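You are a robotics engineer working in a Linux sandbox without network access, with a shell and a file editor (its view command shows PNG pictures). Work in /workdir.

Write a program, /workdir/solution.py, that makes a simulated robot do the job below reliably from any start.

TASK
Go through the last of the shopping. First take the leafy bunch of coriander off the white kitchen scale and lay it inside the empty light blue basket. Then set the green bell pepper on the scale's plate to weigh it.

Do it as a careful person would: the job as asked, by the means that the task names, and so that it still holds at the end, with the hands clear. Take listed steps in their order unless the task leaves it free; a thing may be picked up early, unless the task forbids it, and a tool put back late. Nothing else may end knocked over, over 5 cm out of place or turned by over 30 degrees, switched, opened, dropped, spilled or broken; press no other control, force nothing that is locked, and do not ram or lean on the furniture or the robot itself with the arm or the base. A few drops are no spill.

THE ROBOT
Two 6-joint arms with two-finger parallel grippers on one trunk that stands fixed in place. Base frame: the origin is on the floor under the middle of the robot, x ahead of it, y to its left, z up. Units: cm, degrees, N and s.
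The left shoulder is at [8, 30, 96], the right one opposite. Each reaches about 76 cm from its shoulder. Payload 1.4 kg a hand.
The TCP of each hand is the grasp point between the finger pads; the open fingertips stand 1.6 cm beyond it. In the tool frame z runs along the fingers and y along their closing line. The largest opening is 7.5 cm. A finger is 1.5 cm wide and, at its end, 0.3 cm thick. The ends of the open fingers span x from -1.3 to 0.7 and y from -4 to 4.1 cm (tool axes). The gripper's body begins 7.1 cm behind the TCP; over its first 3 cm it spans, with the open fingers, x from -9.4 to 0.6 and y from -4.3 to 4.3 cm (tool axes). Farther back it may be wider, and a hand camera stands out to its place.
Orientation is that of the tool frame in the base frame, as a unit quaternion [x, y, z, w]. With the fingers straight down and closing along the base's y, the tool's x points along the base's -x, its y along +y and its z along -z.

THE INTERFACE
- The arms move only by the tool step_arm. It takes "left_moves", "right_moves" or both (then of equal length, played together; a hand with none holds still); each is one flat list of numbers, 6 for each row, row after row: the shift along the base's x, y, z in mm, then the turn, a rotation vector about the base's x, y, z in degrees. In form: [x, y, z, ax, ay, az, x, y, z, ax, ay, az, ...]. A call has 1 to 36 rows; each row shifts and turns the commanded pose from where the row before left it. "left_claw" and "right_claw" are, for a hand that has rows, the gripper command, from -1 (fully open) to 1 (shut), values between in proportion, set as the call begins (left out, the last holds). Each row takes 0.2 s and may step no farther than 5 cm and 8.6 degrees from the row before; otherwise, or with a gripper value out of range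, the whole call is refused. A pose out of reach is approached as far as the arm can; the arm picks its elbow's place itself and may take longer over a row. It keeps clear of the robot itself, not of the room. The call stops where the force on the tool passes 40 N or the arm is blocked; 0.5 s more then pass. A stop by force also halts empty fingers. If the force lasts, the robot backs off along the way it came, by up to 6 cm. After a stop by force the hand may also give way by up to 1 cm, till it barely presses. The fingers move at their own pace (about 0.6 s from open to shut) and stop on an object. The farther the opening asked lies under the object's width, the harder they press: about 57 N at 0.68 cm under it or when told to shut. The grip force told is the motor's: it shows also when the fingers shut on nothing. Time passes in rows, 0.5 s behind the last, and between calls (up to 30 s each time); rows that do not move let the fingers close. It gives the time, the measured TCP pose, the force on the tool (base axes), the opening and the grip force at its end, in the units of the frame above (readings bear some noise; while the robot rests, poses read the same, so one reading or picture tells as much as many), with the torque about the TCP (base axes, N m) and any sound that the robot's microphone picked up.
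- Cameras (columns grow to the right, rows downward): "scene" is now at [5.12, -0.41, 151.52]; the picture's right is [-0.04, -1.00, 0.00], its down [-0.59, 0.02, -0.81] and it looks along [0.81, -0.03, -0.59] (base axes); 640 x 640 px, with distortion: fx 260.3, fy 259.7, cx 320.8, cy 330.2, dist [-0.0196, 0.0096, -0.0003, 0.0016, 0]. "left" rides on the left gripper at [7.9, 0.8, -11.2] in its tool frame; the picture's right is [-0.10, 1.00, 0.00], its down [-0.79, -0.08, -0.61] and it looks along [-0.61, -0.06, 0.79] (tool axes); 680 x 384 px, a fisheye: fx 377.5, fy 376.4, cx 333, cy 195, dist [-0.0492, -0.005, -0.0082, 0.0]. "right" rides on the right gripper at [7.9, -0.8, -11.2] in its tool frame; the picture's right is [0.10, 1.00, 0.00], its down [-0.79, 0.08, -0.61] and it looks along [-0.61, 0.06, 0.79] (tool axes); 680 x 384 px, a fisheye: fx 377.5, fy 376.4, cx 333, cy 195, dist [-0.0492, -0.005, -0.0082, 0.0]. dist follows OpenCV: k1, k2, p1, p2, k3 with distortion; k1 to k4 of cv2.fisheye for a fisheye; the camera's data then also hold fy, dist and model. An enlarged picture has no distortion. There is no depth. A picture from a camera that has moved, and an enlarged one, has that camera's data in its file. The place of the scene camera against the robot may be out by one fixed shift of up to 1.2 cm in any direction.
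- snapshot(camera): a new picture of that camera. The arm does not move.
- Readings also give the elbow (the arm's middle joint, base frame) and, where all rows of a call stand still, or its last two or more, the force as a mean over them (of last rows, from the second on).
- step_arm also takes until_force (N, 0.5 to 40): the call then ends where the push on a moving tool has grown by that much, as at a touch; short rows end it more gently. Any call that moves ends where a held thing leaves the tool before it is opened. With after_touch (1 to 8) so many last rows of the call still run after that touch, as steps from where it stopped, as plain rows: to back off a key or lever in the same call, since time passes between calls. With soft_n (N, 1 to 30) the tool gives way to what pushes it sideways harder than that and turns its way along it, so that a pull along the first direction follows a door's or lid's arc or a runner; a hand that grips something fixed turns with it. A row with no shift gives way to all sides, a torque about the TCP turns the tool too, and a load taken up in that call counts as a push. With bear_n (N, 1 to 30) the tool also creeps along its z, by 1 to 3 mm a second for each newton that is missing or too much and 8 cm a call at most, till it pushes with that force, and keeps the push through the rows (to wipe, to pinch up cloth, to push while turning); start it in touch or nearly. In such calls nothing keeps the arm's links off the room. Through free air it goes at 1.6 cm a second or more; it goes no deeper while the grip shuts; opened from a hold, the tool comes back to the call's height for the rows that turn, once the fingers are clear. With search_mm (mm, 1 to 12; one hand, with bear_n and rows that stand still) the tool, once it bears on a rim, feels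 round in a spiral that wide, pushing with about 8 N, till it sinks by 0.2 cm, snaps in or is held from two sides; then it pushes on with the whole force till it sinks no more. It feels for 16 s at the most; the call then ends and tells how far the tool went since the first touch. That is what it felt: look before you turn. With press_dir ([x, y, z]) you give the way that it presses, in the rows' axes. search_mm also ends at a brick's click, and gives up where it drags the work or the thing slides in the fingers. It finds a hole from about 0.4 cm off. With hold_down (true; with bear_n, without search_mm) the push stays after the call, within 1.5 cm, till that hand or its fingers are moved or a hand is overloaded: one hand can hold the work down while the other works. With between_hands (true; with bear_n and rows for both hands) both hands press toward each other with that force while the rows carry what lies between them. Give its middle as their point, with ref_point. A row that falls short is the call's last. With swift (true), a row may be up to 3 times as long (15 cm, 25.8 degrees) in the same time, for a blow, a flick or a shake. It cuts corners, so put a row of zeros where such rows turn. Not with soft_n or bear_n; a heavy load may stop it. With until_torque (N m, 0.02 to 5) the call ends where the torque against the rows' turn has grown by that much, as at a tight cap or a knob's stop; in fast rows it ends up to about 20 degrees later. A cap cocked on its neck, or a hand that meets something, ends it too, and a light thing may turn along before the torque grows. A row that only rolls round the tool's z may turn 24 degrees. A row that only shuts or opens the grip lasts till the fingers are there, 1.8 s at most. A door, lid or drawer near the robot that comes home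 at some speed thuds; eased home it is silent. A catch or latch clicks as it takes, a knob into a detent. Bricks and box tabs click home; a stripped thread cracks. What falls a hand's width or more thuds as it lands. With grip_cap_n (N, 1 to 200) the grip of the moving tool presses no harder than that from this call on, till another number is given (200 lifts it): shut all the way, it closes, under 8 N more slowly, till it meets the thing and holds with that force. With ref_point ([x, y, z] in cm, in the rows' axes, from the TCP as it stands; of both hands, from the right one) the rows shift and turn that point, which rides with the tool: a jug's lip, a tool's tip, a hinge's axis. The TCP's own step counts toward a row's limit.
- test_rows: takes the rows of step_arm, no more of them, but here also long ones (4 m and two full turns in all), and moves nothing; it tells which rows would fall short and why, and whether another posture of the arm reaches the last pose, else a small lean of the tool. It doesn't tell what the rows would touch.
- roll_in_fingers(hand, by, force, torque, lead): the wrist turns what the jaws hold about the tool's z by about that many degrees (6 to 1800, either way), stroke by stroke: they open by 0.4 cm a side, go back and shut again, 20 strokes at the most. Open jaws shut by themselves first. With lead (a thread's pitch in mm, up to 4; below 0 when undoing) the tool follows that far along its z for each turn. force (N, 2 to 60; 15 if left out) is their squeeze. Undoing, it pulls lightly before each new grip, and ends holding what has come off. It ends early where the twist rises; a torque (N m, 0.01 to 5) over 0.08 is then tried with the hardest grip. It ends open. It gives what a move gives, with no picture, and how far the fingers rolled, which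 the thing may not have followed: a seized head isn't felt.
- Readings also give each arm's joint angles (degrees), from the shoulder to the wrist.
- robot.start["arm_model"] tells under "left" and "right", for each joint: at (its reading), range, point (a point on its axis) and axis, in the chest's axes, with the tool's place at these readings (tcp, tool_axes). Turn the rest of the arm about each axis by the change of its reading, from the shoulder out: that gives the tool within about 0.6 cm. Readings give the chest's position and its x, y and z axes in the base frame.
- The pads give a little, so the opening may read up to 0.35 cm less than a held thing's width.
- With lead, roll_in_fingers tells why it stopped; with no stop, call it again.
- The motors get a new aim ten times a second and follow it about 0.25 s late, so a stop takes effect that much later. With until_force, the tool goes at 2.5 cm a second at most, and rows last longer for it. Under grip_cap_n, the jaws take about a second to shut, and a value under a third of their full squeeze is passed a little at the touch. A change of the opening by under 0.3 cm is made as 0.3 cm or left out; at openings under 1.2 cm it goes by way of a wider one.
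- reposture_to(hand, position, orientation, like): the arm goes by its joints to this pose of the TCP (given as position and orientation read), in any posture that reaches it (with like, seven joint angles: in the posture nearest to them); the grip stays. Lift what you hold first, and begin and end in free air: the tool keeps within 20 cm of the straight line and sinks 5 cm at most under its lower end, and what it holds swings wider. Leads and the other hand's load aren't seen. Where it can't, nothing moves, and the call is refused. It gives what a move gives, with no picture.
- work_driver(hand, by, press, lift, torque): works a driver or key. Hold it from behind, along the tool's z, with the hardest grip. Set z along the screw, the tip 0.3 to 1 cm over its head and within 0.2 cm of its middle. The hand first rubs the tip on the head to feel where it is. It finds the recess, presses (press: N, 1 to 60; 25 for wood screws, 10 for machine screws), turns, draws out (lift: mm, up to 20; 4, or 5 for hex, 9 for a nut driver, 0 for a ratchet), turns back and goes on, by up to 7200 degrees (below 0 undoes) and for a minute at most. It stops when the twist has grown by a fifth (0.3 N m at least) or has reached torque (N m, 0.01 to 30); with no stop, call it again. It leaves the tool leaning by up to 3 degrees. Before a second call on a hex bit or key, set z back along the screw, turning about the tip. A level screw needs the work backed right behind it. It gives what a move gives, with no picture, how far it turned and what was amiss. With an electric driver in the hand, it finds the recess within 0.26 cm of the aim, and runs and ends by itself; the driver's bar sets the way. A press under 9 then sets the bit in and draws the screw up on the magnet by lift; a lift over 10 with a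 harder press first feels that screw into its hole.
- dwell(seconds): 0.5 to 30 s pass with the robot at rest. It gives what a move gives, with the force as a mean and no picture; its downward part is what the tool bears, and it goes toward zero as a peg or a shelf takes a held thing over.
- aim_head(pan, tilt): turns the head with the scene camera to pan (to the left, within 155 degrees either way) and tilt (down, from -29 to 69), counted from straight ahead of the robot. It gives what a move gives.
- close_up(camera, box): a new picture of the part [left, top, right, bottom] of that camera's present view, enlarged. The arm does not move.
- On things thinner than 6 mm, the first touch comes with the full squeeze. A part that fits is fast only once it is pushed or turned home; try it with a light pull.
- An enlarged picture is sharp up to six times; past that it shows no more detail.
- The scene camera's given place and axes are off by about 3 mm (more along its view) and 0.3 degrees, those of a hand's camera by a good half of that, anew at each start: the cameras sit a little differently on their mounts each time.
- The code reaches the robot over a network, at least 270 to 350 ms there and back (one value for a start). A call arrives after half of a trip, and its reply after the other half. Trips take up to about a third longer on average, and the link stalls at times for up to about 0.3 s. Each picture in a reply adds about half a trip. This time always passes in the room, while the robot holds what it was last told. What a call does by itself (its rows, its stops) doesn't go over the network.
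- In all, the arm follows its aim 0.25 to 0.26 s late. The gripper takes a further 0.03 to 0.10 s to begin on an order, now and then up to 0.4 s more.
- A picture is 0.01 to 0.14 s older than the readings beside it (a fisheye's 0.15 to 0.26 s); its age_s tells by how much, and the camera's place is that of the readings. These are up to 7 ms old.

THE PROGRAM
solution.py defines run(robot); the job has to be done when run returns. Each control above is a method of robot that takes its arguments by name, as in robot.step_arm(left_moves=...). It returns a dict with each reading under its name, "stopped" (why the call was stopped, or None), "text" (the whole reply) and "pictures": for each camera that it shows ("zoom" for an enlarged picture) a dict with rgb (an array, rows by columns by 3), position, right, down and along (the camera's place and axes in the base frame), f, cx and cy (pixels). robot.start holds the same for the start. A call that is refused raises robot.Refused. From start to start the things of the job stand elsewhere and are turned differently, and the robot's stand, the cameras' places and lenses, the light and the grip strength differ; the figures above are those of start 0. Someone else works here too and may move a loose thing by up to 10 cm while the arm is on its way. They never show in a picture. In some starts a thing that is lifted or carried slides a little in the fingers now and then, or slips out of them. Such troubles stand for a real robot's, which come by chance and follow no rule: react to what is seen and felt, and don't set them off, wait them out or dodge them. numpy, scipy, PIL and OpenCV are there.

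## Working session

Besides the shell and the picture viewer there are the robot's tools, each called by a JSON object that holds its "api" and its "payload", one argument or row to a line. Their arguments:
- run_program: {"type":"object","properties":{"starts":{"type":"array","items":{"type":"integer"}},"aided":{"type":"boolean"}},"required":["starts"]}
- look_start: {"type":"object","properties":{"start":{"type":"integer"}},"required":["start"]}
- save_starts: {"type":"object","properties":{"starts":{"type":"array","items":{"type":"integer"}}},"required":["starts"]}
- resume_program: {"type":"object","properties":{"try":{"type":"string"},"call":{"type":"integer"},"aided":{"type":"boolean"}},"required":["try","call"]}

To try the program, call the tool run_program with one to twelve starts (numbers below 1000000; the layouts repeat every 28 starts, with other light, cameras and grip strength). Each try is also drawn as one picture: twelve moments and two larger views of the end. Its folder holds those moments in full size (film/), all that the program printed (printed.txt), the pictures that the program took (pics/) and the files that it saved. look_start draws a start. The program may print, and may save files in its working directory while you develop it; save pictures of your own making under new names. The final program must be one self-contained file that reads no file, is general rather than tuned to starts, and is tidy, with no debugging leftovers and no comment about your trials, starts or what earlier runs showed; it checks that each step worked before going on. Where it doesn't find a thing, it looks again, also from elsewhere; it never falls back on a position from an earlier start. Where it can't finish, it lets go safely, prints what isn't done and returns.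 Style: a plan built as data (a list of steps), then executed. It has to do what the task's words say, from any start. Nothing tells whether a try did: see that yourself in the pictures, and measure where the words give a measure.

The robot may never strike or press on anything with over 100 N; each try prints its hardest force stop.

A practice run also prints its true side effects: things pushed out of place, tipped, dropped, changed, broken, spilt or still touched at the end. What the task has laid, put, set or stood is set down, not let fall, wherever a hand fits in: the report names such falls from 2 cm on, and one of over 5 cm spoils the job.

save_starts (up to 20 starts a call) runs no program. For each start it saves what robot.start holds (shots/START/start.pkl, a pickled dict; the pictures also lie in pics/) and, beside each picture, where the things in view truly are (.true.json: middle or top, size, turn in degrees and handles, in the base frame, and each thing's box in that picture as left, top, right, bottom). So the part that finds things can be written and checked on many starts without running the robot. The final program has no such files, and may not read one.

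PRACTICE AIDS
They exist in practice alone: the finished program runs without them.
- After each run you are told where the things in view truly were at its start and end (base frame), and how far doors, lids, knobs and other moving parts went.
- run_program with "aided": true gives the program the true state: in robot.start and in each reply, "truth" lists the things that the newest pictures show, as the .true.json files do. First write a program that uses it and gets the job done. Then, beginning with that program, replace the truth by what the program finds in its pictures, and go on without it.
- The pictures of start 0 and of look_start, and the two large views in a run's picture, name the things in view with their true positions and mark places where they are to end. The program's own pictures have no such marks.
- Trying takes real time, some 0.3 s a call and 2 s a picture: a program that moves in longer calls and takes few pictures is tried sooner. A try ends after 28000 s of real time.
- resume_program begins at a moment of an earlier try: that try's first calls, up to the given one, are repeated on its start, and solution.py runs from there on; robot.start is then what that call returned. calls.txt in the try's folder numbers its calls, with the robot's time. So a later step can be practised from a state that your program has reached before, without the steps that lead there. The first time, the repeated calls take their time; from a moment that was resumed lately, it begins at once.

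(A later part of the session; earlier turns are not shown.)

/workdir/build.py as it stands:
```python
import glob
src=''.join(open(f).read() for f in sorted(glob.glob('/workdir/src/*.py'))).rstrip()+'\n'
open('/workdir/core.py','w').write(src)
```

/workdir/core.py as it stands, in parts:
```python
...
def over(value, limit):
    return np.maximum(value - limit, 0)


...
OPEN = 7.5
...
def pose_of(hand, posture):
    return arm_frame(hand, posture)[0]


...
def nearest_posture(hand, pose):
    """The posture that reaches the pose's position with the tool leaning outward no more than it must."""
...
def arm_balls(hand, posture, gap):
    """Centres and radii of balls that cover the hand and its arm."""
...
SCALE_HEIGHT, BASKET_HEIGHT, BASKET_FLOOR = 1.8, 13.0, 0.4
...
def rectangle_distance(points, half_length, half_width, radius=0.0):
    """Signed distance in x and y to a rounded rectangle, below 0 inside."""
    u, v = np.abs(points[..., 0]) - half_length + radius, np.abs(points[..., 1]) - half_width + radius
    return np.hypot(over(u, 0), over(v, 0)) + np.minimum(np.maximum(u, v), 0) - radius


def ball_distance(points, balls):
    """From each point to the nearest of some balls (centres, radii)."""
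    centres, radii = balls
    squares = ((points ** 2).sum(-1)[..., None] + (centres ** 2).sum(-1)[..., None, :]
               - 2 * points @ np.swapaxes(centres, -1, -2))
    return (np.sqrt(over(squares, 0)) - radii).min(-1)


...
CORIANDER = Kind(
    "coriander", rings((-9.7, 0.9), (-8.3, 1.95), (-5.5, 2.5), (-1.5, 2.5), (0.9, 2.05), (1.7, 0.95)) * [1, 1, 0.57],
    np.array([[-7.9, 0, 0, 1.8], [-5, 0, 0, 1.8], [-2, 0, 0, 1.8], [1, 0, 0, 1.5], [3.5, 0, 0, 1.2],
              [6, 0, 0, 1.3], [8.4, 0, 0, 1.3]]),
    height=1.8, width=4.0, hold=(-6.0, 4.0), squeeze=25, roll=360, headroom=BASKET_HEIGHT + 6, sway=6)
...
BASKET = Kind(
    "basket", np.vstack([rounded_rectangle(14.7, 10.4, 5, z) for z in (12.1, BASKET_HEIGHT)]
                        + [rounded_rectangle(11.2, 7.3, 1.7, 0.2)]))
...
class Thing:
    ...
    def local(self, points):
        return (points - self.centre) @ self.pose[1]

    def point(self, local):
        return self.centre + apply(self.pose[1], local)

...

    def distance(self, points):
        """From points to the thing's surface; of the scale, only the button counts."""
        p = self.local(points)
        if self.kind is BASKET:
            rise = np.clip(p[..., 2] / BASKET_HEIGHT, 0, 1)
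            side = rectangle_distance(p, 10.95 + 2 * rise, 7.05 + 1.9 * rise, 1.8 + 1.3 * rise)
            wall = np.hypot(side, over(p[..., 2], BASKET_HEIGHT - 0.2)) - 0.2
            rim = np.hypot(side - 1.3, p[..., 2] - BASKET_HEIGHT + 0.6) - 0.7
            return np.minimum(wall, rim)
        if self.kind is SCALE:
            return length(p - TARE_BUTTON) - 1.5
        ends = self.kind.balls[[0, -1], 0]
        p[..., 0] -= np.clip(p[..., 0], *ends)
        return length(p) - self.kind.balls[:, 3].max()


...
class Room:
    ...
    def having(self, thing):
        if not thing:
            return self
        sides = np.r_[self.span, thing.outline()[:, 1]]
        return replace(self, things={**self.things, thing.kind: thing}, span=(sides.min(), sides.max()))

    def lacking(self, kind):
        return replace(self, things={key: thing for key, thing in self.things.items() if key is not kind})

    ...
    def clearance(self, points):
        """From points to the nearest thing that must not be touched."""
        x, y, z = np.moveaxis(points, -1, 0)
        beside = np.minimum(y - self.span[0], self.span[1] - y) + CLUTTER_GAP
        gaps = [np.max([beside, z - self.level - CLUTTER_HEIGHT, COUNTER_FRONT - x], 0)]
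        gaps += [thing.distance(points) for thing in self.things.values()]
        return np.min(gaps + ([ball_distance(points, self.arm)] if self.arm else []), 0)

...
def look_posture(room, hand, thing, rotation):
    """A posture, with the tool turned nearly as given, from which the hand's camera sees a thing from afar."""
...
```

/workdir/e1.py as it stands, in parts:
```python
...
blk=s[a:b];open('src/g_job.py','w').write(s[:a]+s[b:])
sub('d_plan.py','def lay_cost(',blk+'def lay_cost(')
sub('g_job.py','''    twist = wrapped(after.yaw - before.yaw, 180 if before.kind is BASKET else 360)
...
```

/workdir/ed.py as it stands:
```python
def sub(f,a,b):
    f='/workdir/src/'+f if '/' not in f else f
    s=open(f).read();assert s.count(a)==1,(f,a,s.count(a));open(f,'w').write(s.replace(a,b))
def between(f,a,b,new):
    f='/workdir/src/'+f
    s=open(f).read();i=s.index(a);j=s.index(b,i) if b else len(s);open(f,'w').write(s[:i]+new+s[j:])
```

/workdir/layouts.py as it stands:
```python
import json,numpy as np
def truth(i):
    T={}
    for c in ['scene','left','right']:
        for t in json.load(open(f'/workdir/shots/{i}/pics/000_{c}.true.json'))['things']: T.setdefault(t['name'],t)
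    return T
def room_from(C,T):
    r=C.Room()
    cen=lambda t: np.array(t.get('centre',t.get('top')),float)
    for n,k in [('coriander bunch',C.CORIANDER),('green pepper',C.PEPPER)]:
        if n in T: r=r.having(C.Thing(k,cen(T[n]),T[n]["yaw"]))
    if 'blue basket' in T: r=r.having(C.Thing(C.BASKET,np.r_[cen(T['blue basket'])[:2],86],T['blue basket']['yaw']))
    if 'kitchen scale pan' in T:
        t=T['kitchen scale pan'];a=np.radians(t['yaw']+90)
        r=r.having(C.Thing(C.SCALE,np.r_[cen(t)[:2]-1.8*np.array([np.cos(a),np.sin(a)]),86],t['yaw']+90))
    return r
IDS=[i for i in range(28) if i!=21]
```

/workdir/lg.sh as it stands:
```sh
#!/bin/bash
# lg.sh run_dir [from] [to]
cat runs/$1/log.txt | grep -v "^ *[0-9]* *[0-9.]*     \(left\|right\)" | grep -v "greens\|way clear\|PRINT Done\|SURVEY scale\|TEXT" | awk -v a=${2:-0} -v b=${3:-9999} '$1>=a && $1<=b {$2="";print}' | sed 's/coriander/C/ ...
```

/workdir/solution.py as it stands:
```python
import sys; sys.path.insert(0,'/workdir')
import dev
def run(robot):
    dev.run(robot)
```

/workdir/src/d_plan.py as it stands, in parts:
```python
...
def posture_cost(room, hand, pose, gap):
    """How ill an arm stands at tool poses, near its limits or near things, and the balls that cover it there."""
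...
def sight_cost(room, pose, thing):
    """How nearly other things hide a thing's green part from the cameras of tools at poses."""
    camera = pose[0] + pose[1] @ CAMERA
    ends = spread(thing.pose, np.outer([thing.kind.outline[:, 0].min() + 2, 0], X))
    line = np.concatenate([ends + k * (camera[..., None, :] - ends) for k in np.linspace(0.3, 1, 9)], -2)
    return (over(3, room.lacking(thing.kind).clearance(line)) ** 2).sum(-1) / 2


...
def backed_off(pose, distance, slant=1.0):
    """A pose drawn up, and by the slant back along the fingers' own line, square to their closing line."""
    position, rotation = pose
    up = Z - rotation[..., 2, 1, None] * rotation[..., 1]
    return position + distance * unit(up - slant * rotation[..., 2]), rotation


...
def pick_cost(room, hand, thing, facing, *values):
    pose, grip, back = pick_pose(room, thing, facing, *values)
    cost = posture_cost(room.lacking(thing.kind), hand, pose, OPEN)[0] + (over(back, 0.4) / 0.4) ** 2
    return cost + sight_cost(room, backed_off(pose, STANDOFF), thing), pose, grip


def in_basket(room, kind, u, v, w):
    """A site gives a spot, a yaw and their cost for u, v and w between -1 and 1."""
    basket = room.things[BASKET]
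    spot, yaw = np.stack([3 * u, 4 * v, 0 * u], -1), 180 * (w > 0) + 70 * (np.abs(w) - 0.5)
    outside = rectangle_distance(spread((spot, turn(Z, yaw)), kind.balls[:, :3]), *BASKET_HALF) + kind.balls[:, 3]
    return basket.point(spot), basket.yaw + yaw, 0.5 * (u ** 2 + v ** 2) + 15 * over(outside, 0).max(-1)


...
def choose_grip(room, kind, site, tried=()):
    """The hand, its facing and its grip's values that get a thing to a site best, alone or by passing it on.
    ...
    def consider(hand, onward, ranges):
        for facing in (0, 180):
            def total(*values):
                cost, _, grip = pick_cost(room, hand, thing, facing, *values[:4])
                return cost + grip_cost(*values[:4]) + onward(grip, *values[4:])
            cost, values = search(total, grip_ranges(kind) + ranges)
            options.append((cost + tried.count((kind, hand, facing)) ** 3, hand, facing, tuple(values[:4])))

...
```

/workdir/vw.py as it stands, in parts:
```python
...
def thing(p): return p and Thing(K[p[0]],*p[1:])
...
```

{"api": "run_program", "payload": {
  "starts": [321,322,323,57,61,94],
  "aided": true
}}

```text
start 321: the program ran to its end; ended at 888 s after 322 calls; force stops 0; side effects: none; picture: runs/019_start321/film.png
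truly, at the start (base frame, cm): coriander bunch middle [60.0, 11.7, 89.5], turned -90.0 degrees; green pepper middle [70.1, 39.7, 88.6], turned 57.0 degrees; kitchen scale pan top [59.8, 9.2, 87.8], turned -90.0 degrees; left basket handle middle [53.8, -12.2, 98.6], turned to -0.0 degrees (shut 0.0, open 100.0); kitchen scale middle [58.0, 9.2, 86.9], turned -90.0 degrees; kitchen scale tare button middle [49.4, 3.7, 87.9], slid to -0.0 (shut 0.0, open 0.2); blue basket middle [64.0, -14.3, 92.5], turned -11.0 degrees; top left unit drawer middle [63.8, 38.5, 73.5], slid to 0.0 (shut 0.0, open 47.5); right basket handle middle [74.2, -16.4, 98.6], turned to -0.0 degrees (shut 0.0, open 100.0); second left unit drawer middle [63.8, 38.5, 60.1], slid to 0.0 (shut 0.0, open 47.5); green bean middle [77.7, -44.7, 93.5], turned -107.0 degrees; measuring jug middle [58.0, 67.0, 93.2], turned 110.0 degrees; green bean middle [77.7, -46.7, 94.5], turned -103.0 degrees; green bean middle [78.2, -47.7, 93.3], turned -99.0 degrees; left middle cupboard door middle [43.9, -11.7, 48.5], turned to 0.0 degrees (shut 0.0, open 108.0); green bean middle [79.7, -50.2, 93.9], turned -37.0 degrees
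truly, at the end (base frame, cm): coriander bunch middle [65.3, -13.1, 88.1], turned 3.0 degrees; blue basket top [64.0, -14.3, 86.4], turned -12.0 degrees; green pepper middle [58.9, 9.1, 90.4], turned -1.0 degrees; measuring jug middle [58.0, 67.0, 93.2], turned 110.0 degrees
truly, parts that move: left basket handle turns from 0 (shut) to 100 (open) degrees: -0 at the start, -0 to -0 on the way, -0 at the end; kitchen scale tare button slides from 0 (shut) to 2 (open) mm: -0 at the start, -0 to -0 on the way, -0 at the end; top left unit drawer slides from 0 (shut) to 475 (open) mm: 0 at the start, 0 to 0 on the way, 0 at the end; right basket handle turns from 0 (shut) to 100 (open) degrees: -0 at the start, -0 to -0 on the way, -0 at the end; second left unit drawer slides from 0 (shut) to 475 (open) mm: 0 at the start, 0 to 0 on the way, 0 at the end; left middle cupboard door turns from 0 (shut) to 108 (open) degrees: 0 at the start, 0 to 0 on the way, 0 at the end; freezer box lid turns from 0 (shut) to 105 (open) degrees: -0 at the start, -0 to -0 on the way, -0 at the end; ceramic hot plate heat dial turns from 210 (shut) to 0 (open) degrees: 210 at the start, 210 to 210 on the way, 210 at the end
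Done: raise the hands out of the head camera's way.
Setback: the coriander is not in the right hand.
Setback: the coriander is not where it was.
Setback: the coriander is not where it was.
Setback: the coriander is not where it was.
Setback: the coriander is not where it was.
Setback: the coriander is not where it was.
Done: lay the coriander in the basket.
Done: set the pepper on the scale's plate.

start 322: the program ran to its end; ended at 248 s after 119 calls; force stops 0; side effects: none; picture: runs/019_start322/film.png
truly, at the start (base frame, cm): coriander bunch middle [50.0, -6.7, 89.5], turned -90.0 degrees; green pepper middle [63.9, 20.7, 88.6], turned -57.0 degrees; kitchen scale pan top [49.8, -9.2, 87.8], turned -90.0 degrees; kitchen scale tare button middle [39.4, -14.7, 87.9], slid to -0.0 (shut 0.0, open 0.2); right basket handle middle [46.0, -36.0, 98.6], turned to -0.0 degrees (shut 0.0, open 100.0); kitchen scale middle [48.0, -9.2, 86.9], turned -90.0 degrees; top left unit drawer middle [53.8, 43.5, 73.5], slid to 0.0 (shut 0.0, open 47.5); blue basket middle [47.3, -46.3, 92.5], turned 97.0 degrees; second left unit drawer middle [53.8, 43.5, 60.1], slid to 0.0 (shut 0.0, open 47.5); left basket handle middle [48.6, -56.6, 98.6], turned to -0.0 degrees (shut 0.0, open 100.0); green bean middle [67.7, -39.7, 93.5], turned -107.0 degrees; green bean middle [67.7, -41.7, 94.5], turned -103.0 degrees; green bean middle [68.2, -42.7, 93.3], turned -99.0 degrees; measuring jug middle [48.0, 72.0, 93.2], turned 110.0 degrees; left middle cupboard door middle [33.9, -6.7, 48.5], turned to 0.0 degrees (shut 0.0, open 108.0); green bean middle [72.0, -37.4, 91.9], turned -132.0 degrees
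truly, at the end (base frame, cm): coriander bunch middle [48.9, -46.0, 88.1], turned 99.0 degrees; blue basket top [47.3, -46.3, 86.4], turned 97.0 degrees; green pepper middle [51.1, -9.4, 90.4], turned -85.0 degrees; kitchen scale pan top [49.8, -9.2, 87.8], turned -90.0 degrees; left basket handle middle [48.6, -56.6, 98.6], turned to -0.0 degrees (shut 0.0, open 100.0); right basket handle middle [46.0, -36.0, 98.6], turned to -0.0 degrees (shut 0.0, open 100.0); blue basket middle [47.3, -46.3, 92.5], turned 97.0 degrees; measuring jug middle [48.0, 72.0, 93.2], turned 110.0 degrees
truly, parts that move: kitchen scale tare button slides from 0 (shut) to 2 (open) mm: -0 at the start, -0 to -0 on the way, -0 at the end; right basket handle turns from 0 (shut) to 100 (open) degrees: -0 at the start, -0 to -0 on the way, -0 at the end; top left unit drawer slides from 0 (shut) to 475 (open) mm: 0 at the start, 0 to 0 on the way, 0 at the end; second left unit drawer slides from 0 (shut) to 475 (open) mm: 0 at the start, 0 to 0 on the way, 0 at the end; left basket handle turns from 0 (shut) to 100 (open) degrees: -0 at the start, -0 to -0 on the way, -0 at the end; left middle cupboard door turns from 0 (shut) to 108 (open) degrees: 0 at the start, 0 to 0 on the way, 0 at the end; freezer box lid turns from 0 (shut) to 105 (open) degrees: -0 at the start, -0 to -0 on the way, -0 at the end; ceramic hot plate heat dial turns from 210 (shut) to 0 (open) degrees: 210 at the start, 210 to 210 on the way, 210 at the end
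Done: raise the hands out of the head camera's way.
Done: lay the coriander in the basket.
Done: set the pepper on the scale's plate.

start 323: the program ran to its end; ended at 538 s after 210 calls; force stops 0; side effects: none; picture: runs/019_start323/film.png
truly, at the start (base frame, cm): coriander bunch middle [55.0, -5.9, 89.5], turned -90.0 degrees; green pepper middle [48.1, 17.9, 88.6], turned 35.0 degrees; kitchen scale pan top [54.8, -8.4, 87.8], turned -90.0 degrees; kitchen scale tare button middle [44.4, -13.9, 87.9], slid to -0.0 (shut 0.0, open 0.2); blue basket middle [49.5, -45.0, 92.5], turned 71.0 degrees; top left unit drawer middle [58.8, 33.5, 73.5], slid to 0.0 (shut 0.0, open 47.5); right basket handle middle [52.8, -35.2, 98.6], turned to -0.0 degrees (shut 0.0, open 100.0); left basket handle middle [46.2, -54.8, 98.6], turned to -0.0 degrees (shut 0.0, open 100.0); kitchen scale middle [53.0, -8.4, 86.9], turned -90.0 degrees; measuring jug middle [53.0, 62.0, 93.2], turned 110.0 degrees; second left unit drawer middle [58.8, 33.5, 60.1], slid to 0.0 (shut 0.0, open 47.5); left middle cupboard door middle [38.9, -16.7, 48.5], turned to 0.0 degrees (shut 0.0, open 108.0); freezer box lid middle [76.7, 54.0, 92.7], turned to -0.0 degrees (shut 0.0, open 105.0); freezer box middle [77.0, 54.0, 88.1], turned -87.0 degrees
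truly, at the end (base frame, cm): coriander bunch middle [50.8, -45.6, 88.4], turned 67.0 degrees; green pepper middle [55.2, -8.3, 90.4], turned -7.0 degrees; kitchen scale pan top [54.8, -8.4, 87.8], turned -90.0 degrees; left basket handle middle [46.1, -54.9, 98.6], turned to -0.0 degrees (shut 0.0, open 100.0); blue basket middle [49.5, -45.1, 92.5], turned 71.0 degrees; right basket handle middle [52.8, -35.3, 98.6], turned to -0.0 degrees (shut 0.0, open 100.0); measuring jug middle [53.0, 62.0, 93.2], turned 110.0 degrees
truly, parts that move: kitchen scale tare button slides from 0 (shut) to 2 (open) mm: -0 at the start, -0 to -0 on the way, -0 at the end; top left unit drawer slides from 0 (shut) to 475 (open) mm: 0 at the start, 0 to 0 on the way, 0 at the end; right basket handle turns from 0 (shut) to 100 (open) degrees: -0 at the start, -0 to -0 on the way, -0 at the end; left basket handle turns from 0 (shut) to 100 (open) degrees: -0 at the start, -0 to -0 on the way, -0 at the end; second left unit drawer slides from 0 (shut) to 475 (open) mm: 0 at the start, 0 to 0 on the way, 0 at the end; left middle cupboard door turns from 0 (shut) to 108 (open) degrees: 0 at the start, 0 to 0 on the way, 0 at the end; freezer box lid turns from 0 (shut) to 105 (open) degrees: -0 at the start, -0 to -0 on the way, -0 at the end
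Done: raise the hands out of the head camera's way.
Setback: the coriander is not in the right hand.
Setback: the coriander is not where it was.
Setback: the coriander is not where it was.
Setback: the coriander is not where it was.
Done: lay the coriander in the basket.
Setback: the pepper is not where it was.
Done: set the pepper on the scale's plate.

start 57: the program ran to its end; ended at 257 s after 111 calls; force stops 0; side effects: none; picture: runs/019_start57/film.png
truly, at the start (base frame, cm): coriander bunch middle [60.0, 2.0, 89.5], turned -90.0 degrees; green pepper middle [76.6, 17.4, 88.6], turned -87.0 degrees; kitchen scale pan top [59.8, -0.5, 87.8], turned -90.0 degrees; right basket handle middle [59.3, -29.1, 98.6], turned to -0.0 degrees (shut 0.0, open 100.0); blue basket middle [59.3, -39.5, 92.5], turned 90.0 degrees; kitchen scale tare button middle [49.4, -6.0, 87.9], slid to -0.0 (shut 0.0, open 0.2); top left unit drawer middle [63.8, 43.5, 73.5], slid to 0.0 (shut 0.0, open 47.5); kitchen scale middle [58.0, -0.5, 86.9], turned -90.0 degrees; left basket handle middle [59.3, -49.9, 98.6], turned to -0.0 degrees (shut 0.0, open 100.0); second left unit drawer middle [63.8, 43.5, 60.1], slid to 0.0 (shut 0.0, open 47.5)
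truly, at the end (base frame, cm): coriander bunch middle [61.9, -41.5, 88.2], turned 111.0 degrees; blue basket top [60.0, -40.1, 86.4], turned 91.0 degrees; green pepper middle [59.4, -1.0, 90.4], turned -77.0 degrees; kitchen scale pan top [59.8, -0.5, 87.8], turned -90.0 degrees; left basket handle middle [60.3, -50.5, 98.6], turned to -0.0 degrees (shut 0.0, open 100.0); blue basket middle [60.0, -40.1, 92.5], turned 91.0 degrees
truly, parts that move: right basket handle turns from 0 (shut) to 100 (open) degrees: -0 at the start, -0 to -0 on the way, -0 at the end; kitchen scale tare button slides from 0 (shut) to 2 (open) mm: -0 at the start, -0 to -0 on the way, -0 at the end; top left unit drawer slides from 0 (shut) to 475 (open) mm: 0 at the start, 0 to 0 on the way, 0 at the end; left basket handle turns from 0 (shut) to 100 (open) degrees: -0 at the start, -0 to -0 on the way, -0 at the end; second left unit drawer slides from 0 (shut) to 475 (open) mm: 0 at the start, 0 to 0 on the way, 0 at the end
Done: raise the hands out of the head camera's way.
Done: lay the coriander in the basket.
Done: set the pepper on the scale's plate.

start 61: the program ran to its end; ended at 248 s after 112 calls; force stops 0; side effects: none; picture: runs/019_start61/film.png
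truly, at the start (base frame, cm): coriander bunch middle [56.1, 0.5, 89.5], turned -90.0 degrees; green pepper middle [77.6, 16.8, 88.6], turned -157.0 degrees; kitchen scale pan top [55.9, -2.0, 87.8], turned -90.0 degrees; blue basket middle [55.6, -27.3, 92.5], turned -96.0 degrees; kitchen scale tare button middle [45.5, -7.5, 87.9], slid to -0.0 (shut 0.0, open 0.2); right basket handle middle [54.6, -37.6, 98.6], turned to -0.0 degrees (shut 0.0, open 100.0); top left unit drawer middle [63.8, 33.5, 73.5], slid to 0.0 (shut 0.0, open 47.5); left basket handle middle [56.6, -17.0, 98.6], turned to -0.0 degrees (shut 0.0, open 100.0); kitchen scale middle [54.1, -2.0, 86.9], turned -90.0 degrees; measuring jug middle [58.0, 62.0, 93.2], turned 110.0 degrees; second left unit drawer middle [63.8, 33.5, 60.1], slid to 0.0 (shut 0.0, open 47.5); left middle cupboard door middle [43.9, -16.7, 48.5], turned to 0.0 degrees (shut 0.0, open 108.0)
truly, at the end (base frame, cm): coriander bunch middle [56.7, -26.6, 88.1], turned -113.0 degrees; green pepper middle [55.6, -2.5, 90.4], turned 170.0 degrees; kitchen scale pan top [55.9, -2.0, 87.8], turned -90.0 degrees; right basket handle middle [54.3, -37.4, 98.6], turned to -0.0 degrees (shut 0.0, open 100.0); measuring jug middle [58.0, 62.0, 93.2], turned 110.0 degrees
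truly, parts that move: kitchen scale tare button slides from 0 (shut) to 2 (open) mm: -0 at the start, -0 to -0 on the way, -0 at the end; right basket handle turns from 0 (shut) to 100 (open) degrees: -0 at the start, -0 to -0 on the way, -0 at the end; top left unit drawer slides from 0 (shut) to 475 (open) mm: 0 at the start, 0 to 0 on the way, 0 at the end; left basket handle turns from 0 (shut) to 100 (open) degrees: -0 at the start, -0 to -0 on the way, -0 at the end; second left unit drawer slides from 0 (shut) to 475 (open) mm: 0 at the start, 0 to 0 on the way, 0 at the end; left middle cupboard door turns from 0 (shut) to 108 (open) degrees: 0 at the start, 0 to 0 on the way, 0 at the end; ceramic hot plate heat dial turns from 210 (shut) to 0 (open) degrees: 210 at the start, 210 to 210 on the way, 210 at the end; freezer box lid turns from 0 (shut) to 105 (open) degrees: -0 at the start, -0 to -0 on the way, -0 at the end
Done: raise the hands out of the head camera's way.
Done: lay the coriander in the basket.
Done: set the pepper on the scale's plate.

start 94: the program ran to its end; ended at 239 s after 110 calls; force stops 0; side effects: none; picture: runs/019_start94/film.png
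truly, at the start (base frame, cm): coriander bunch middle [50.0, 29.3, 89.5], turned -90.0 degrees; blue basket top [49.5, -10.0, 86.4], turned 33.0 degrees; green pepper middle [71.0, 45.2, 88.6], turned 107.0 degrees; kitchen scale pan top [49.8, 26.8, 87.8], turned -90.0 degrees; kitchen scale tare button middle [39.4, 21.3, 87.9], slid to -0.0 (shut 0.0, open 0.2); left basket handle middle [40.8, -15.7, 98.6], turned to -0.0 degrees (shut 0.0, open 100.0); kitchen scale middle [48.0, 26.8, 86.9], turned -90.0 degrees; blue basket middle [49.5, -10.0, 92.5], turned 33.0 degrees; green bean middle [67.7, -41.7, 94.5], turned -103.0 degrees; top left unit drawer middle [53.8, 43.5, 73.5], slid to 0.0 (shut 0.0, open 47.5); right basket handle middle [58.2, -4.3, 98.6], turned to -0.0 degrees (shut 0.0, open 100.0); green bean middle [69.7, -45.2, 93.9], turned -37.0 degrees; green bean middle [72.3, -37.9, 93.7], turned -132.0 degrees; green bean middle [72.7, -36.4, 93.4], turned -138.0 degrees; green bean middle [73.2, -34.7, 93.3], turned -158.0 degrees; green bean middle [72.0, -40.5, 94.3], turned -146.0 degrees
truly, at the end (base frame, cm): coriander bunch middle [51.5, -11.7, 88.1], turned -150.0 degrees; blue basket top [49.4, -9.8, 86.4], turned 33.0 degrees; green pepper middle [48.9, 28.4, 90.4], turned 29.0 degrees; kitchen scale pan top [49.7, 26.8, 87.8], turned -90.0 degrees; measuring jug middle [48.0, 72.0, 93.2], turned 110.0 degrees; left basket handle middle [40.7, -15.5, 98.6], turned to -0.0 degrees (shut 0.0, open 100.0); kitchen scale tare button middle [39.3, 21.2, 87.9], slid to -0.0 (shut 0.0, open 0.2); kitchen scale middle [47.9, 26.8, 86.9], turned -90.0 degrees
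truly, parts that move: kitchen scale tare button slides from 0 (shut) to 2 (open) mm: -0 at the start, -0 to -0 on the way, -0 at the end; left basket handle turns from 0 (shut) to 100 (open) degrees: -0 at the start, -0 to -0 on the way, -0 at the end; top left unit drawer slides from 0 (shut) to 475 (open) mm: 0 at the start, 0 to 0 on the way, 0 at the end; right basket handle turns from 0 (shut) to 100 (open) degrees: -0 at the start, -0 to -0 on the way, -0 at the end; freezer box lid turns from 0 (shut) to 105 (open) degrees: -0 at the start, -0 to -0 on the way, -0 at the end; second left unit drawer slides from 0 (shut) to 475 (open) mm: 0 at the start, 0 to 0 on the way, 0 at the end; ceramic hot plate heat dial turns from 210 (shut) to 0 (open) degrees: 210 at the start, 210 to 210 on the way, 210 at the end
Done: raise the hands out of the head camera's way.
Done: lay the coriander in the basket.
Done: set the pepper on the scale's plate.
```

```bash
cd /workdir && W=150 ./lg.sh 019_start321 55 250 | grep -v "SURVEY basket\|SURVEY P\|settled"; echo; W=150 ./lg.sh 019_start323 25 185 | grep -v "SURVEY basket\|settled"
```

```text
59  held right C [55.93 6.65 111.75] 4 p-1 ERR [0.23 -0.25 -0.45] -2.0 zs 5.4 m 0.09 along 4.1
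59  LAY 7.2 [0.35 0.27 -0.77 -160.52 -6.41]
62  held right C [66.25 -8.01 108.6] -1 p-26 ERR [0.15 -0.31 -0.6] -2.2 zs 12.8 m 0.09 along 4.0
64  glance basket [64.77 -13.96 86.] -11 ERR [0.77 0.34 -0.] -0.5 m 0.23
66  LOAD C [66.86 -7.55 109.19] -4 p-27 ERR [0.76 0.15 -0.01] -3.7 zs 12.7 m 0.21 | read C [66.19 -7.9 108.75] -3 p-25 ERR [0.09 -0.2 -0.45] -2.8 zs 1
66  LAY 8.7 [0.39 0.38 -0.74 -158.12 -7.74]
67  FAULT drop at [66.15 -12.48 94.2]
69  PRINT Setback: the C is not in the right hand.
101  GRIP right 0 [8.74 -46.65 -1.17 4.] 19s
105  glance None m 0.40
107  peer right None m 1.52 guess C [65.66 -14.16 88.2] 0 ERR [0.36 -1.06 0.1] -2.8 zs 4.1
107  PRINT Setback: the C is not where it was.
134  GRIP right 0 [6.91 -46.85 -0.05 4.] 21s
138  glance None m 0.51
140  peer right None m 1.49 guess C [65.53 -14.09 88.2] 1 ERR [0.23 -0.99 0.1] -2.0 zs 4.1
140  PRINT Setback: the C is not where it was.
167  GRIP right 0 [6.19 -48.15 -0.43 4.] 24s
171  glance None m 0.40
173  peer right None m 0.67 guess C [65.69 -14.09 88.2] 0 ERR [0.39 -0.99 0.1] -2.5 zs 4.1
173  PRINT Setback: the C is not where it was.
200  GRIP right 0 [8.57 -47. -0.76 4.] 30s
204  glance None m 0.50
206  peer right None m 1.52 guess C [65.69 -14.1 88.2] 360 ERR [0.39 -1. 0.1] -3.1 zs 4.1
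206  PRINT Setback: the C is not where it was.
233  GRIP right 0 [8.32 -47.09 0.09 4.] 32s
237  glance None m 0.51
239  peer right None m 0.75 guess C [65.66 -14.04 88.2] 361 ERR [0.36 -0.94 0.1] -1.9 zs 4.1
239  PRINT Setback: the C is not where it was.

29  peer right C [54.89 -5.76 89.85] 276 ERR [-0.11 0.14 0.35] 5.9 zs 3.7 m 0.10
35  held right C [54.8 -5.84 91.75] -83 ERR [-0.2 0.16 -0.05] 6.8 zs 3.7 m 0.09 along 1.0
35  LAY 3.0 [0.14 -0.43 0.47 2.15 -4.39]
35  MEET None 0s
36  FAULT drop at [60.79 -26.34 106.57]
38  PRINT Setback: the C is not in the right hand.
48  SURVEY P [47.11 18.02 88.6] 35 ERR [-0.99 0.12 -0.] -0.5
48  SURVEY C [67.16 -25.74 87.8] 251 ERR [-0.64 0.46 -0.] -0.8 zs 5.4
48  GRIP right 180 [-24.23 -47.57 -6.58 -5.95] 24s
52  glance None m 0.10
54  peer right None m 0.10 guess C [67.16 -25.74 87.8] 251 ERR [-0.64 0.46 -0.] -0.8 zs 5.4
54  PRINT Setback: the C is not where it was.
64  SURVEY P [47.09 18.02 88.6] 35 ERR [-1.01 0.12 -0.] -0.5
64  SURVEY C [67.14 -25.73 87.8] 251 ERR [-0.66 0.47 -0.] -1.0 zs 5.4
64  GRIP right 180 [-24.78 -48.06 -5.53 -6.] 23s
68  glance None m 0.09
70  peer right None m 0.09 guess C [67.14 -25.73 87.8] 251 ERR [-0.66 0.47 -0.] -1.0 zs 5.4
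70  PRINT Setback: the C is not where it was.
80  SURVEY P [47.1 18.02 88.6] 35 ERR [-1. 0.12 -0.] -0.5
80  SURVEY C [67.15 -25.74 87.8] 251 ERR [-0.65 0.46 -0.] -0.9 zs 5.4
80  GRIP right 180 [-24.06 -47.53 -6.53 -5.95] 19s
84  glance None m 0.10
86  peer right None m 0.10 guess C [67.15 -25.74 87.8] 251 ERR [-0.65 0.46 -0.] -0.9 zs 5.4
86  PRINT Setback: the C is not where it was.
96  SURVEY P [47.1 18.02 88.6] 35 ERR [-1. 0.12 -0.] -0.4
96  SURVEY C [67.13 -25.75 87.8] 251 ERR [-0.67 0.45 -0.] -0.8 zs 5.4
96  GRIP right 0 [1.09 5.35 24.84 -4.22] 19s
100  glance None m 0.03
102  peer right C [67.98 -25.85 87.92] 255 ERR [0.18 0.35 0.12] 3.2 zs 5.4 m 0.21
105  peer right C [67.87 -26.12 88.01] 256 ERR [0.07 0.08 0.21] 4.0 zs 5.4 m 0.22
109  peer right C [67.76 -26.12 88.06] 256 ERR [-0.04 0.08 0.26] 4.3 zs 5.4 m 0.23
117  held right C [68.14 -26.22 88.7] -99 p1 ERR [0.64 -0.02 -0.4] 7.8 zs 5.4 m 0.28 along -4.2
117  LAY 1.7 [0. -0.2 -0.5 -31.78 -0.68]
117  MEET None 0s
120  held right C [58.99 -40.37 109.04] 25 p-36 ERR [0.59 -0.07 0.64] 6.5 zs 14.3 m 0.27 along -4.2
122  glance basket [49.34 -44.98 86.] 71 ERR [-0.16 0.12 -0.] 0.2 m 0.14
124  LOAD C [58.36 -39.75 108.83] 22 p-37 ERR [-0.04 0.55 0.43] 4.1 zs 14.2 m 0.09 | read C [58.97 -40.27 109.03] 24 p-36 ERR [0.57 0.03 0.63] 5.6 zs 
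124  LAY 2.1 [-0.01 -0.32 -0.48 -39.36 -1.17]
128  touched [49.67 -49.32 90.22]
132  peer right C [51.31 -45.22 88.61] 72 ERR [0.51 0.38 0.21] 5.2 zs 4.3 m 0.31
141  SURVEY P [47.11 18.02 88.6] 34 ERR [-0.99 0.12 -0.] -0.5
141  SURVEY C [51.7 -45.77 88.2] 72 ERR [0.9 -0.17 -0.2] 4.9 zs 4.3
149  SURVEY P [47.1 18.03 88.6] 35 ERR [-1. 0.13 -0.] -0.4
149  SURVEY C [51.7 -45.76 88.2] 72 ERR [0.9 -0.16 -0.2] 4.9 zs 4.3
149  FAULT stale ['stale', 'P', 'P', 3, 3, 0]
149  GRIP left 0 [-1.05 -35.88 -5.68 -0.3] 4s
153  glance None m 0.35
155  peer left P [48.59 17.77 88.5] 35 ERR [0.49 -0.13 -0.1] 0.1 m 0.13
155  PRINT Setback: the P is not where it was.
165  SURVEY P [47.1 18.02 88.6] 34 ERR [-1. 0.12 -0.] -0.5
165  SURVEY C [51.69 -45.74 88.2] 72 ERR [0.89 -0.14 -0.2] 4.9 zs 4.3
165  GRIP right 0 [0.99 -42.93 5.94 -0.3] 4s
169  glance None m 0.36
171  peer right P [48.05 18.85 89.35] 35 ERR [-0.05 0.95 0.75] -0.1 m 0.13
174  peer right P [48.61 18.23 89.28] 35 ERR [0.51 0.33 0.68] 0.1 m 0.13
179  peer right P [48.6 18.29 89.12] 35 ERR [0.5 0.39 0.52] 0.2 m 0.14
```

```bash
cd /workdir && python3 vw.py 019_start321 107 173 239 019_start323 54 86 102
```

```text
(no output)
```

View /workdir/view/a.png

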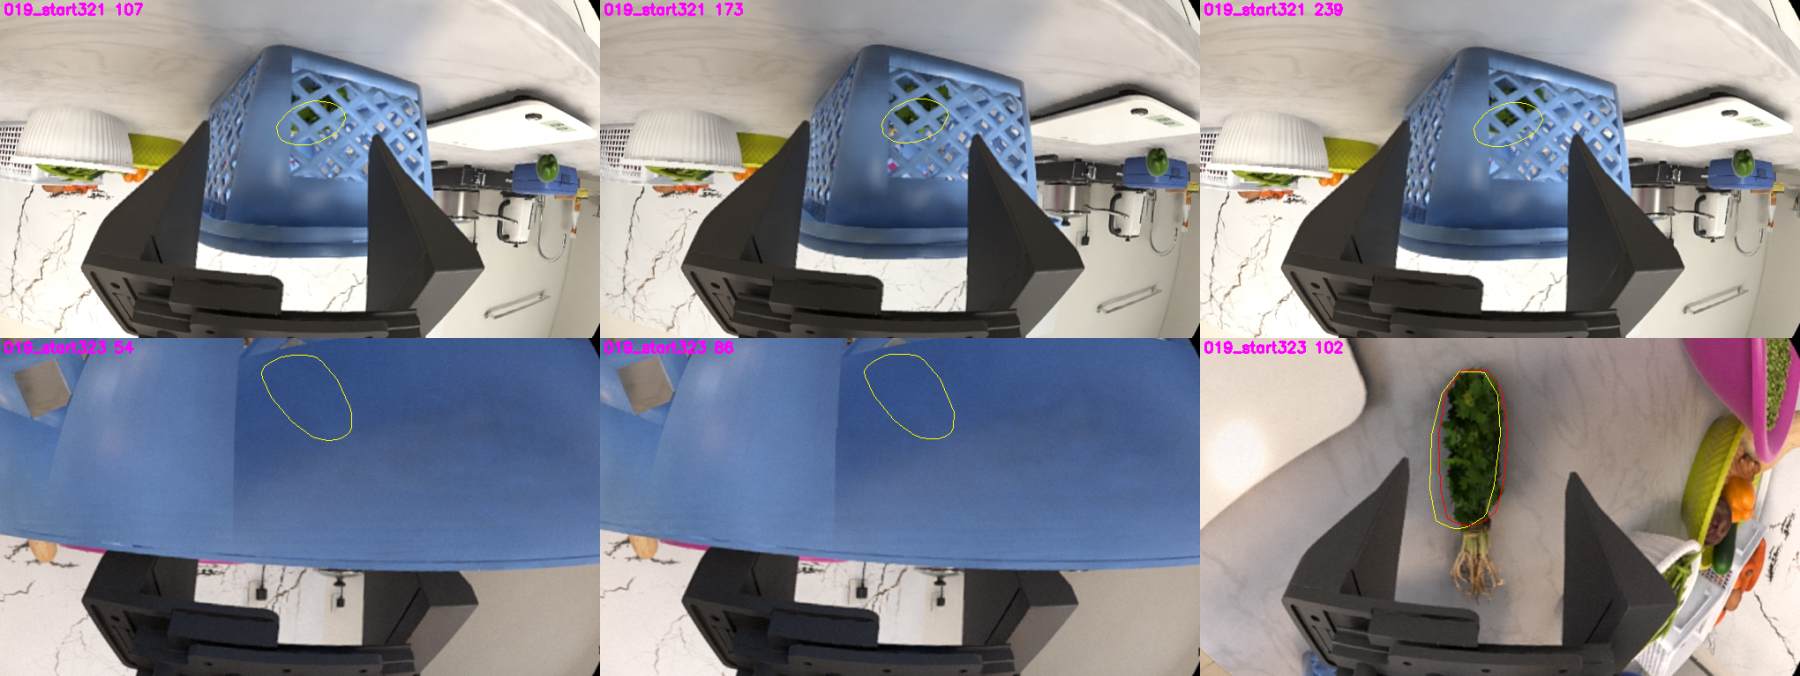

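```bash
cd /workdir && export OMP_NUM_THREADS=1 OPENBLAS_NUM_THREADS=1; cat > e2.py <<'EOF'
from ed import *
sub('c_things.py','''    def distance(self, points):
        """From points to the thing's surface; of the scale, only the button counts."""
        p = self.local(points)
        if self.kind is BASKET:
            rise = np.clip(p[..., 2] / BASKET_HEIGHT, 0, 1)
            side = rectangle_distance(p, 10.95 + 2 * rise, 7.05 + 1.9 * rise, 1.8 + 1.3 * rise)
''','''    def distance(self, points):
        """From points to the thing's surface; of the scale, only the button counts."""
        p = self.local(points)
        if self.kind is BASKET:
            side = outside_wall(p)
''')
sub('c_things.py','''def ball_distance(''','''def outside_wall(points):
    """How far points in the basket's frame lie outside its slanting wall; below 0 inside."""
    rise = np.clip(points[..., 2] / BASKET_HEIGHT, 0, 1)
    return rectangle_distance(points, 10.95 + 2 * rise, 7.05 + 1.9 * rise, 1.8 + 1.3 * rise)


def ball_distance(''')
sub('d_plan.py','''    return (over(3, room.lacking(thing.kind).clearance(line)) ** 2).sum(-1) / 2
''','''    basket = room.things[BASKET]
    on_its_side = np.sign(outside_wall(basket.local(thing.centre))) * outside_wall(basket.local(line))
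    in_front = np.maximum(on_its_side, line[..., 2] - room.level - BASKET_HEIGHT)
    return (over(3, np.minimum(in_front, room.lacking(thing.kind).clearance(line))) ** 2).sum(-1) / 2
''')
sub('d_plan.py','cost + tried.count((kind, hand, facing)) ** 3','cost + 2 * tried.count((kind, hand, facing)) ** 3')
EOF
cp core.py old/core_019.py; python3 e2.py && python3 build.py && cat > t13.py <<'EOF'
import core as C,sys,time
from core import *
from layouts import *
np.set_printoptions(precision=0,suppress=True,linewidth=200)
def case(i,th):
    room=room_from(C,truth(i)).having(th) if th else room_from(C,truth(i))
    th=room.things[CORIANDER]
    hand,facing,v=choose_grip(room,CORIANDER,in_basket)
    cost,pose,grip=pick_cost(room,hand,th,facing,*v)
    look=pose_of(hand,look_posture(room,hand,th,pose[1]))
    P=nearest_posture(hand,pose);c,r=arm_balls(hand,P,OPEN)
    print(i,hand,facing,np.array(v),'pick %.1f'%cost,'clear %.1f'%(room.lacking(CORIANDER).clearance(c)-r).min(),'sight look %.1f off %.1f at %.1f'%(sight_cost(room,look,th),sight_cost(room,backed_off(pose,6),th),sight_cost(room,pose,th)),'look cost %.1f'%posture_cost(room,hand,look,OPEN)[0],flush=True)
if sys.argv[1]=='a':
    case(13,Thing(CORIANDER,np.array([65.6,-14.1,88.2]),0))
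    case(15,Thing(CORIANDER,np.array([67.15,-25.7,87.8]),251))
    for i in (0,2,3,4,5,10,14):
        b=room_from(C,truth(i)).things[BASKET]
        case(i,Thing(CORIANDER,b.point([0.5,1,2.2]),b.yaw+10))
else:
    for i in (5,7,8,11,17,6,16,18,23,26,27): case(i,None)
EOF
python3 t13.py a > /tmp/a.txt 2>&1 & python3 t13.py b > /tmp/b.txt 2>&1; wait; cat /tmp/a.txt; echo; cat /tmp/b.txt
```

```text
13 right 0 [  4. -47.   3.   4.] pick 13.7 clear 0.7 sight look 8.2 off 0.7 at 0.0 look cost 2.1
15 right 180 [-26. -47.  -6.  -5.] pick 2.2 clear 2.1 sight look 2.2 off 0.3 at 0.0 look cost 1.7
0 right 180 [ -6. -35.  -2.  -5.] pick 12.3 clear 0.8 sight look 7.9 off 0.1 at 0.0 look cost 4.0
2 right 0 [-10.   0. -17.   0.] pick 57.2 clear -0.8 sight look 0.4 off 0.0 at 0.0 look cost 2.4
3 right 0 [ -6. -15.  10.   3.] pick 6.3 clear 1.0 sight look 1.6 off 0.0 at 0.0 look cost 1.2
4 right 0 [-9. -6.  6. -1.] pick 6.9 clear 1.0 sight look 1.1 off 0.0 at 0.0 look cost 0.8
5 right 0 [-9. -5.  9.  1.] pick 5.8 clear 1.0 sight look 0.9 off 0.0 at 0.0 look cost 0.8
10 right 0 [ -5. -19.  10.   3.] pick 6.4 clear 1.0 sight look 2.3 off 0.0 at 0.0 look cost 1.0
14 right 180 [-11.  -6.  -7.  -0.] pick 6.0 clear 1.0 sight look 0.0 off 0.0 at 0.0 look cost 0.7

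5 right 180 [-11. -41. -12.  -6.] pick 0.5 clear 4.7 sight look 1.0 off 0.0 at 0.0 look cost 0.9
7 right 180 [ -4. -26.  -4.  -4.] pick 0.2 clear 9.5 sight look 0.0 off 0.0 at 0.0 look cost 0.3
8 left 180 [ 1.  7. -3. -5.] pick 0.1 clear 9.7 sight look 0.0 off 0.0 at 0.0 look cost 0.6
11 right 180 [-14. -42.  -9.  -5.] pick 0.4 clear 4.6 sight look 0.0 off 0.0 at 0.0 look cost 0.6
17 left 180 [ -1. -48.  -4.  -6.] pick 1.3 clear 6.9 sight look 0.0 off 0.0 at 0.0 look cost 3.6
6 right 180 [-13. -49. -15.  -6.] pick 1.8 clear 3.8 sight look 0.0 off 0.0 at 0.0 look cost 0.7
16 right 0 [11.  1.  6.  1.] pick 0.7 clear 5.7 sight look 0.0 off 0.0 at 0.0 look cost 1.6
18 right 180 [ -8. -48.  -9.  -5.] pick 0.7 clear 5.2 sight look 0.0 off 0.0 at 0.0 look cost 0.5
23 right 180 [-12. -35. -11.  -6.] pick 0.4 clear 4.0 sight look 0.8 off 0.0 at 0.0 look cost 0.5
26 right 180 [ -8. -34. -11.  -6.] pick 0.2 clear 6.9 sight look 0.0 off 0.0 at 0.0 look cost 0.4
27 right 180 [-13. -45.  -6.  -5.] pick 0.4 clear 4.6 sight look 0.0 off 0.0 at 0.0 look cost 0.8
```

```bash
cd /workdir && cp core.py solution.py && grep -n "^import\|^from\|open(" solution.py | grep -v "\.open(\|def open"
```

```text
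7:from contextlib import suppress
8:from dataclasses import dataclass, field, replace
10:import cv2
11:import numpy as np
12:from scipy.optimize import least_squares, minimize
13:from scipy.spatial.transform import Rotation
```

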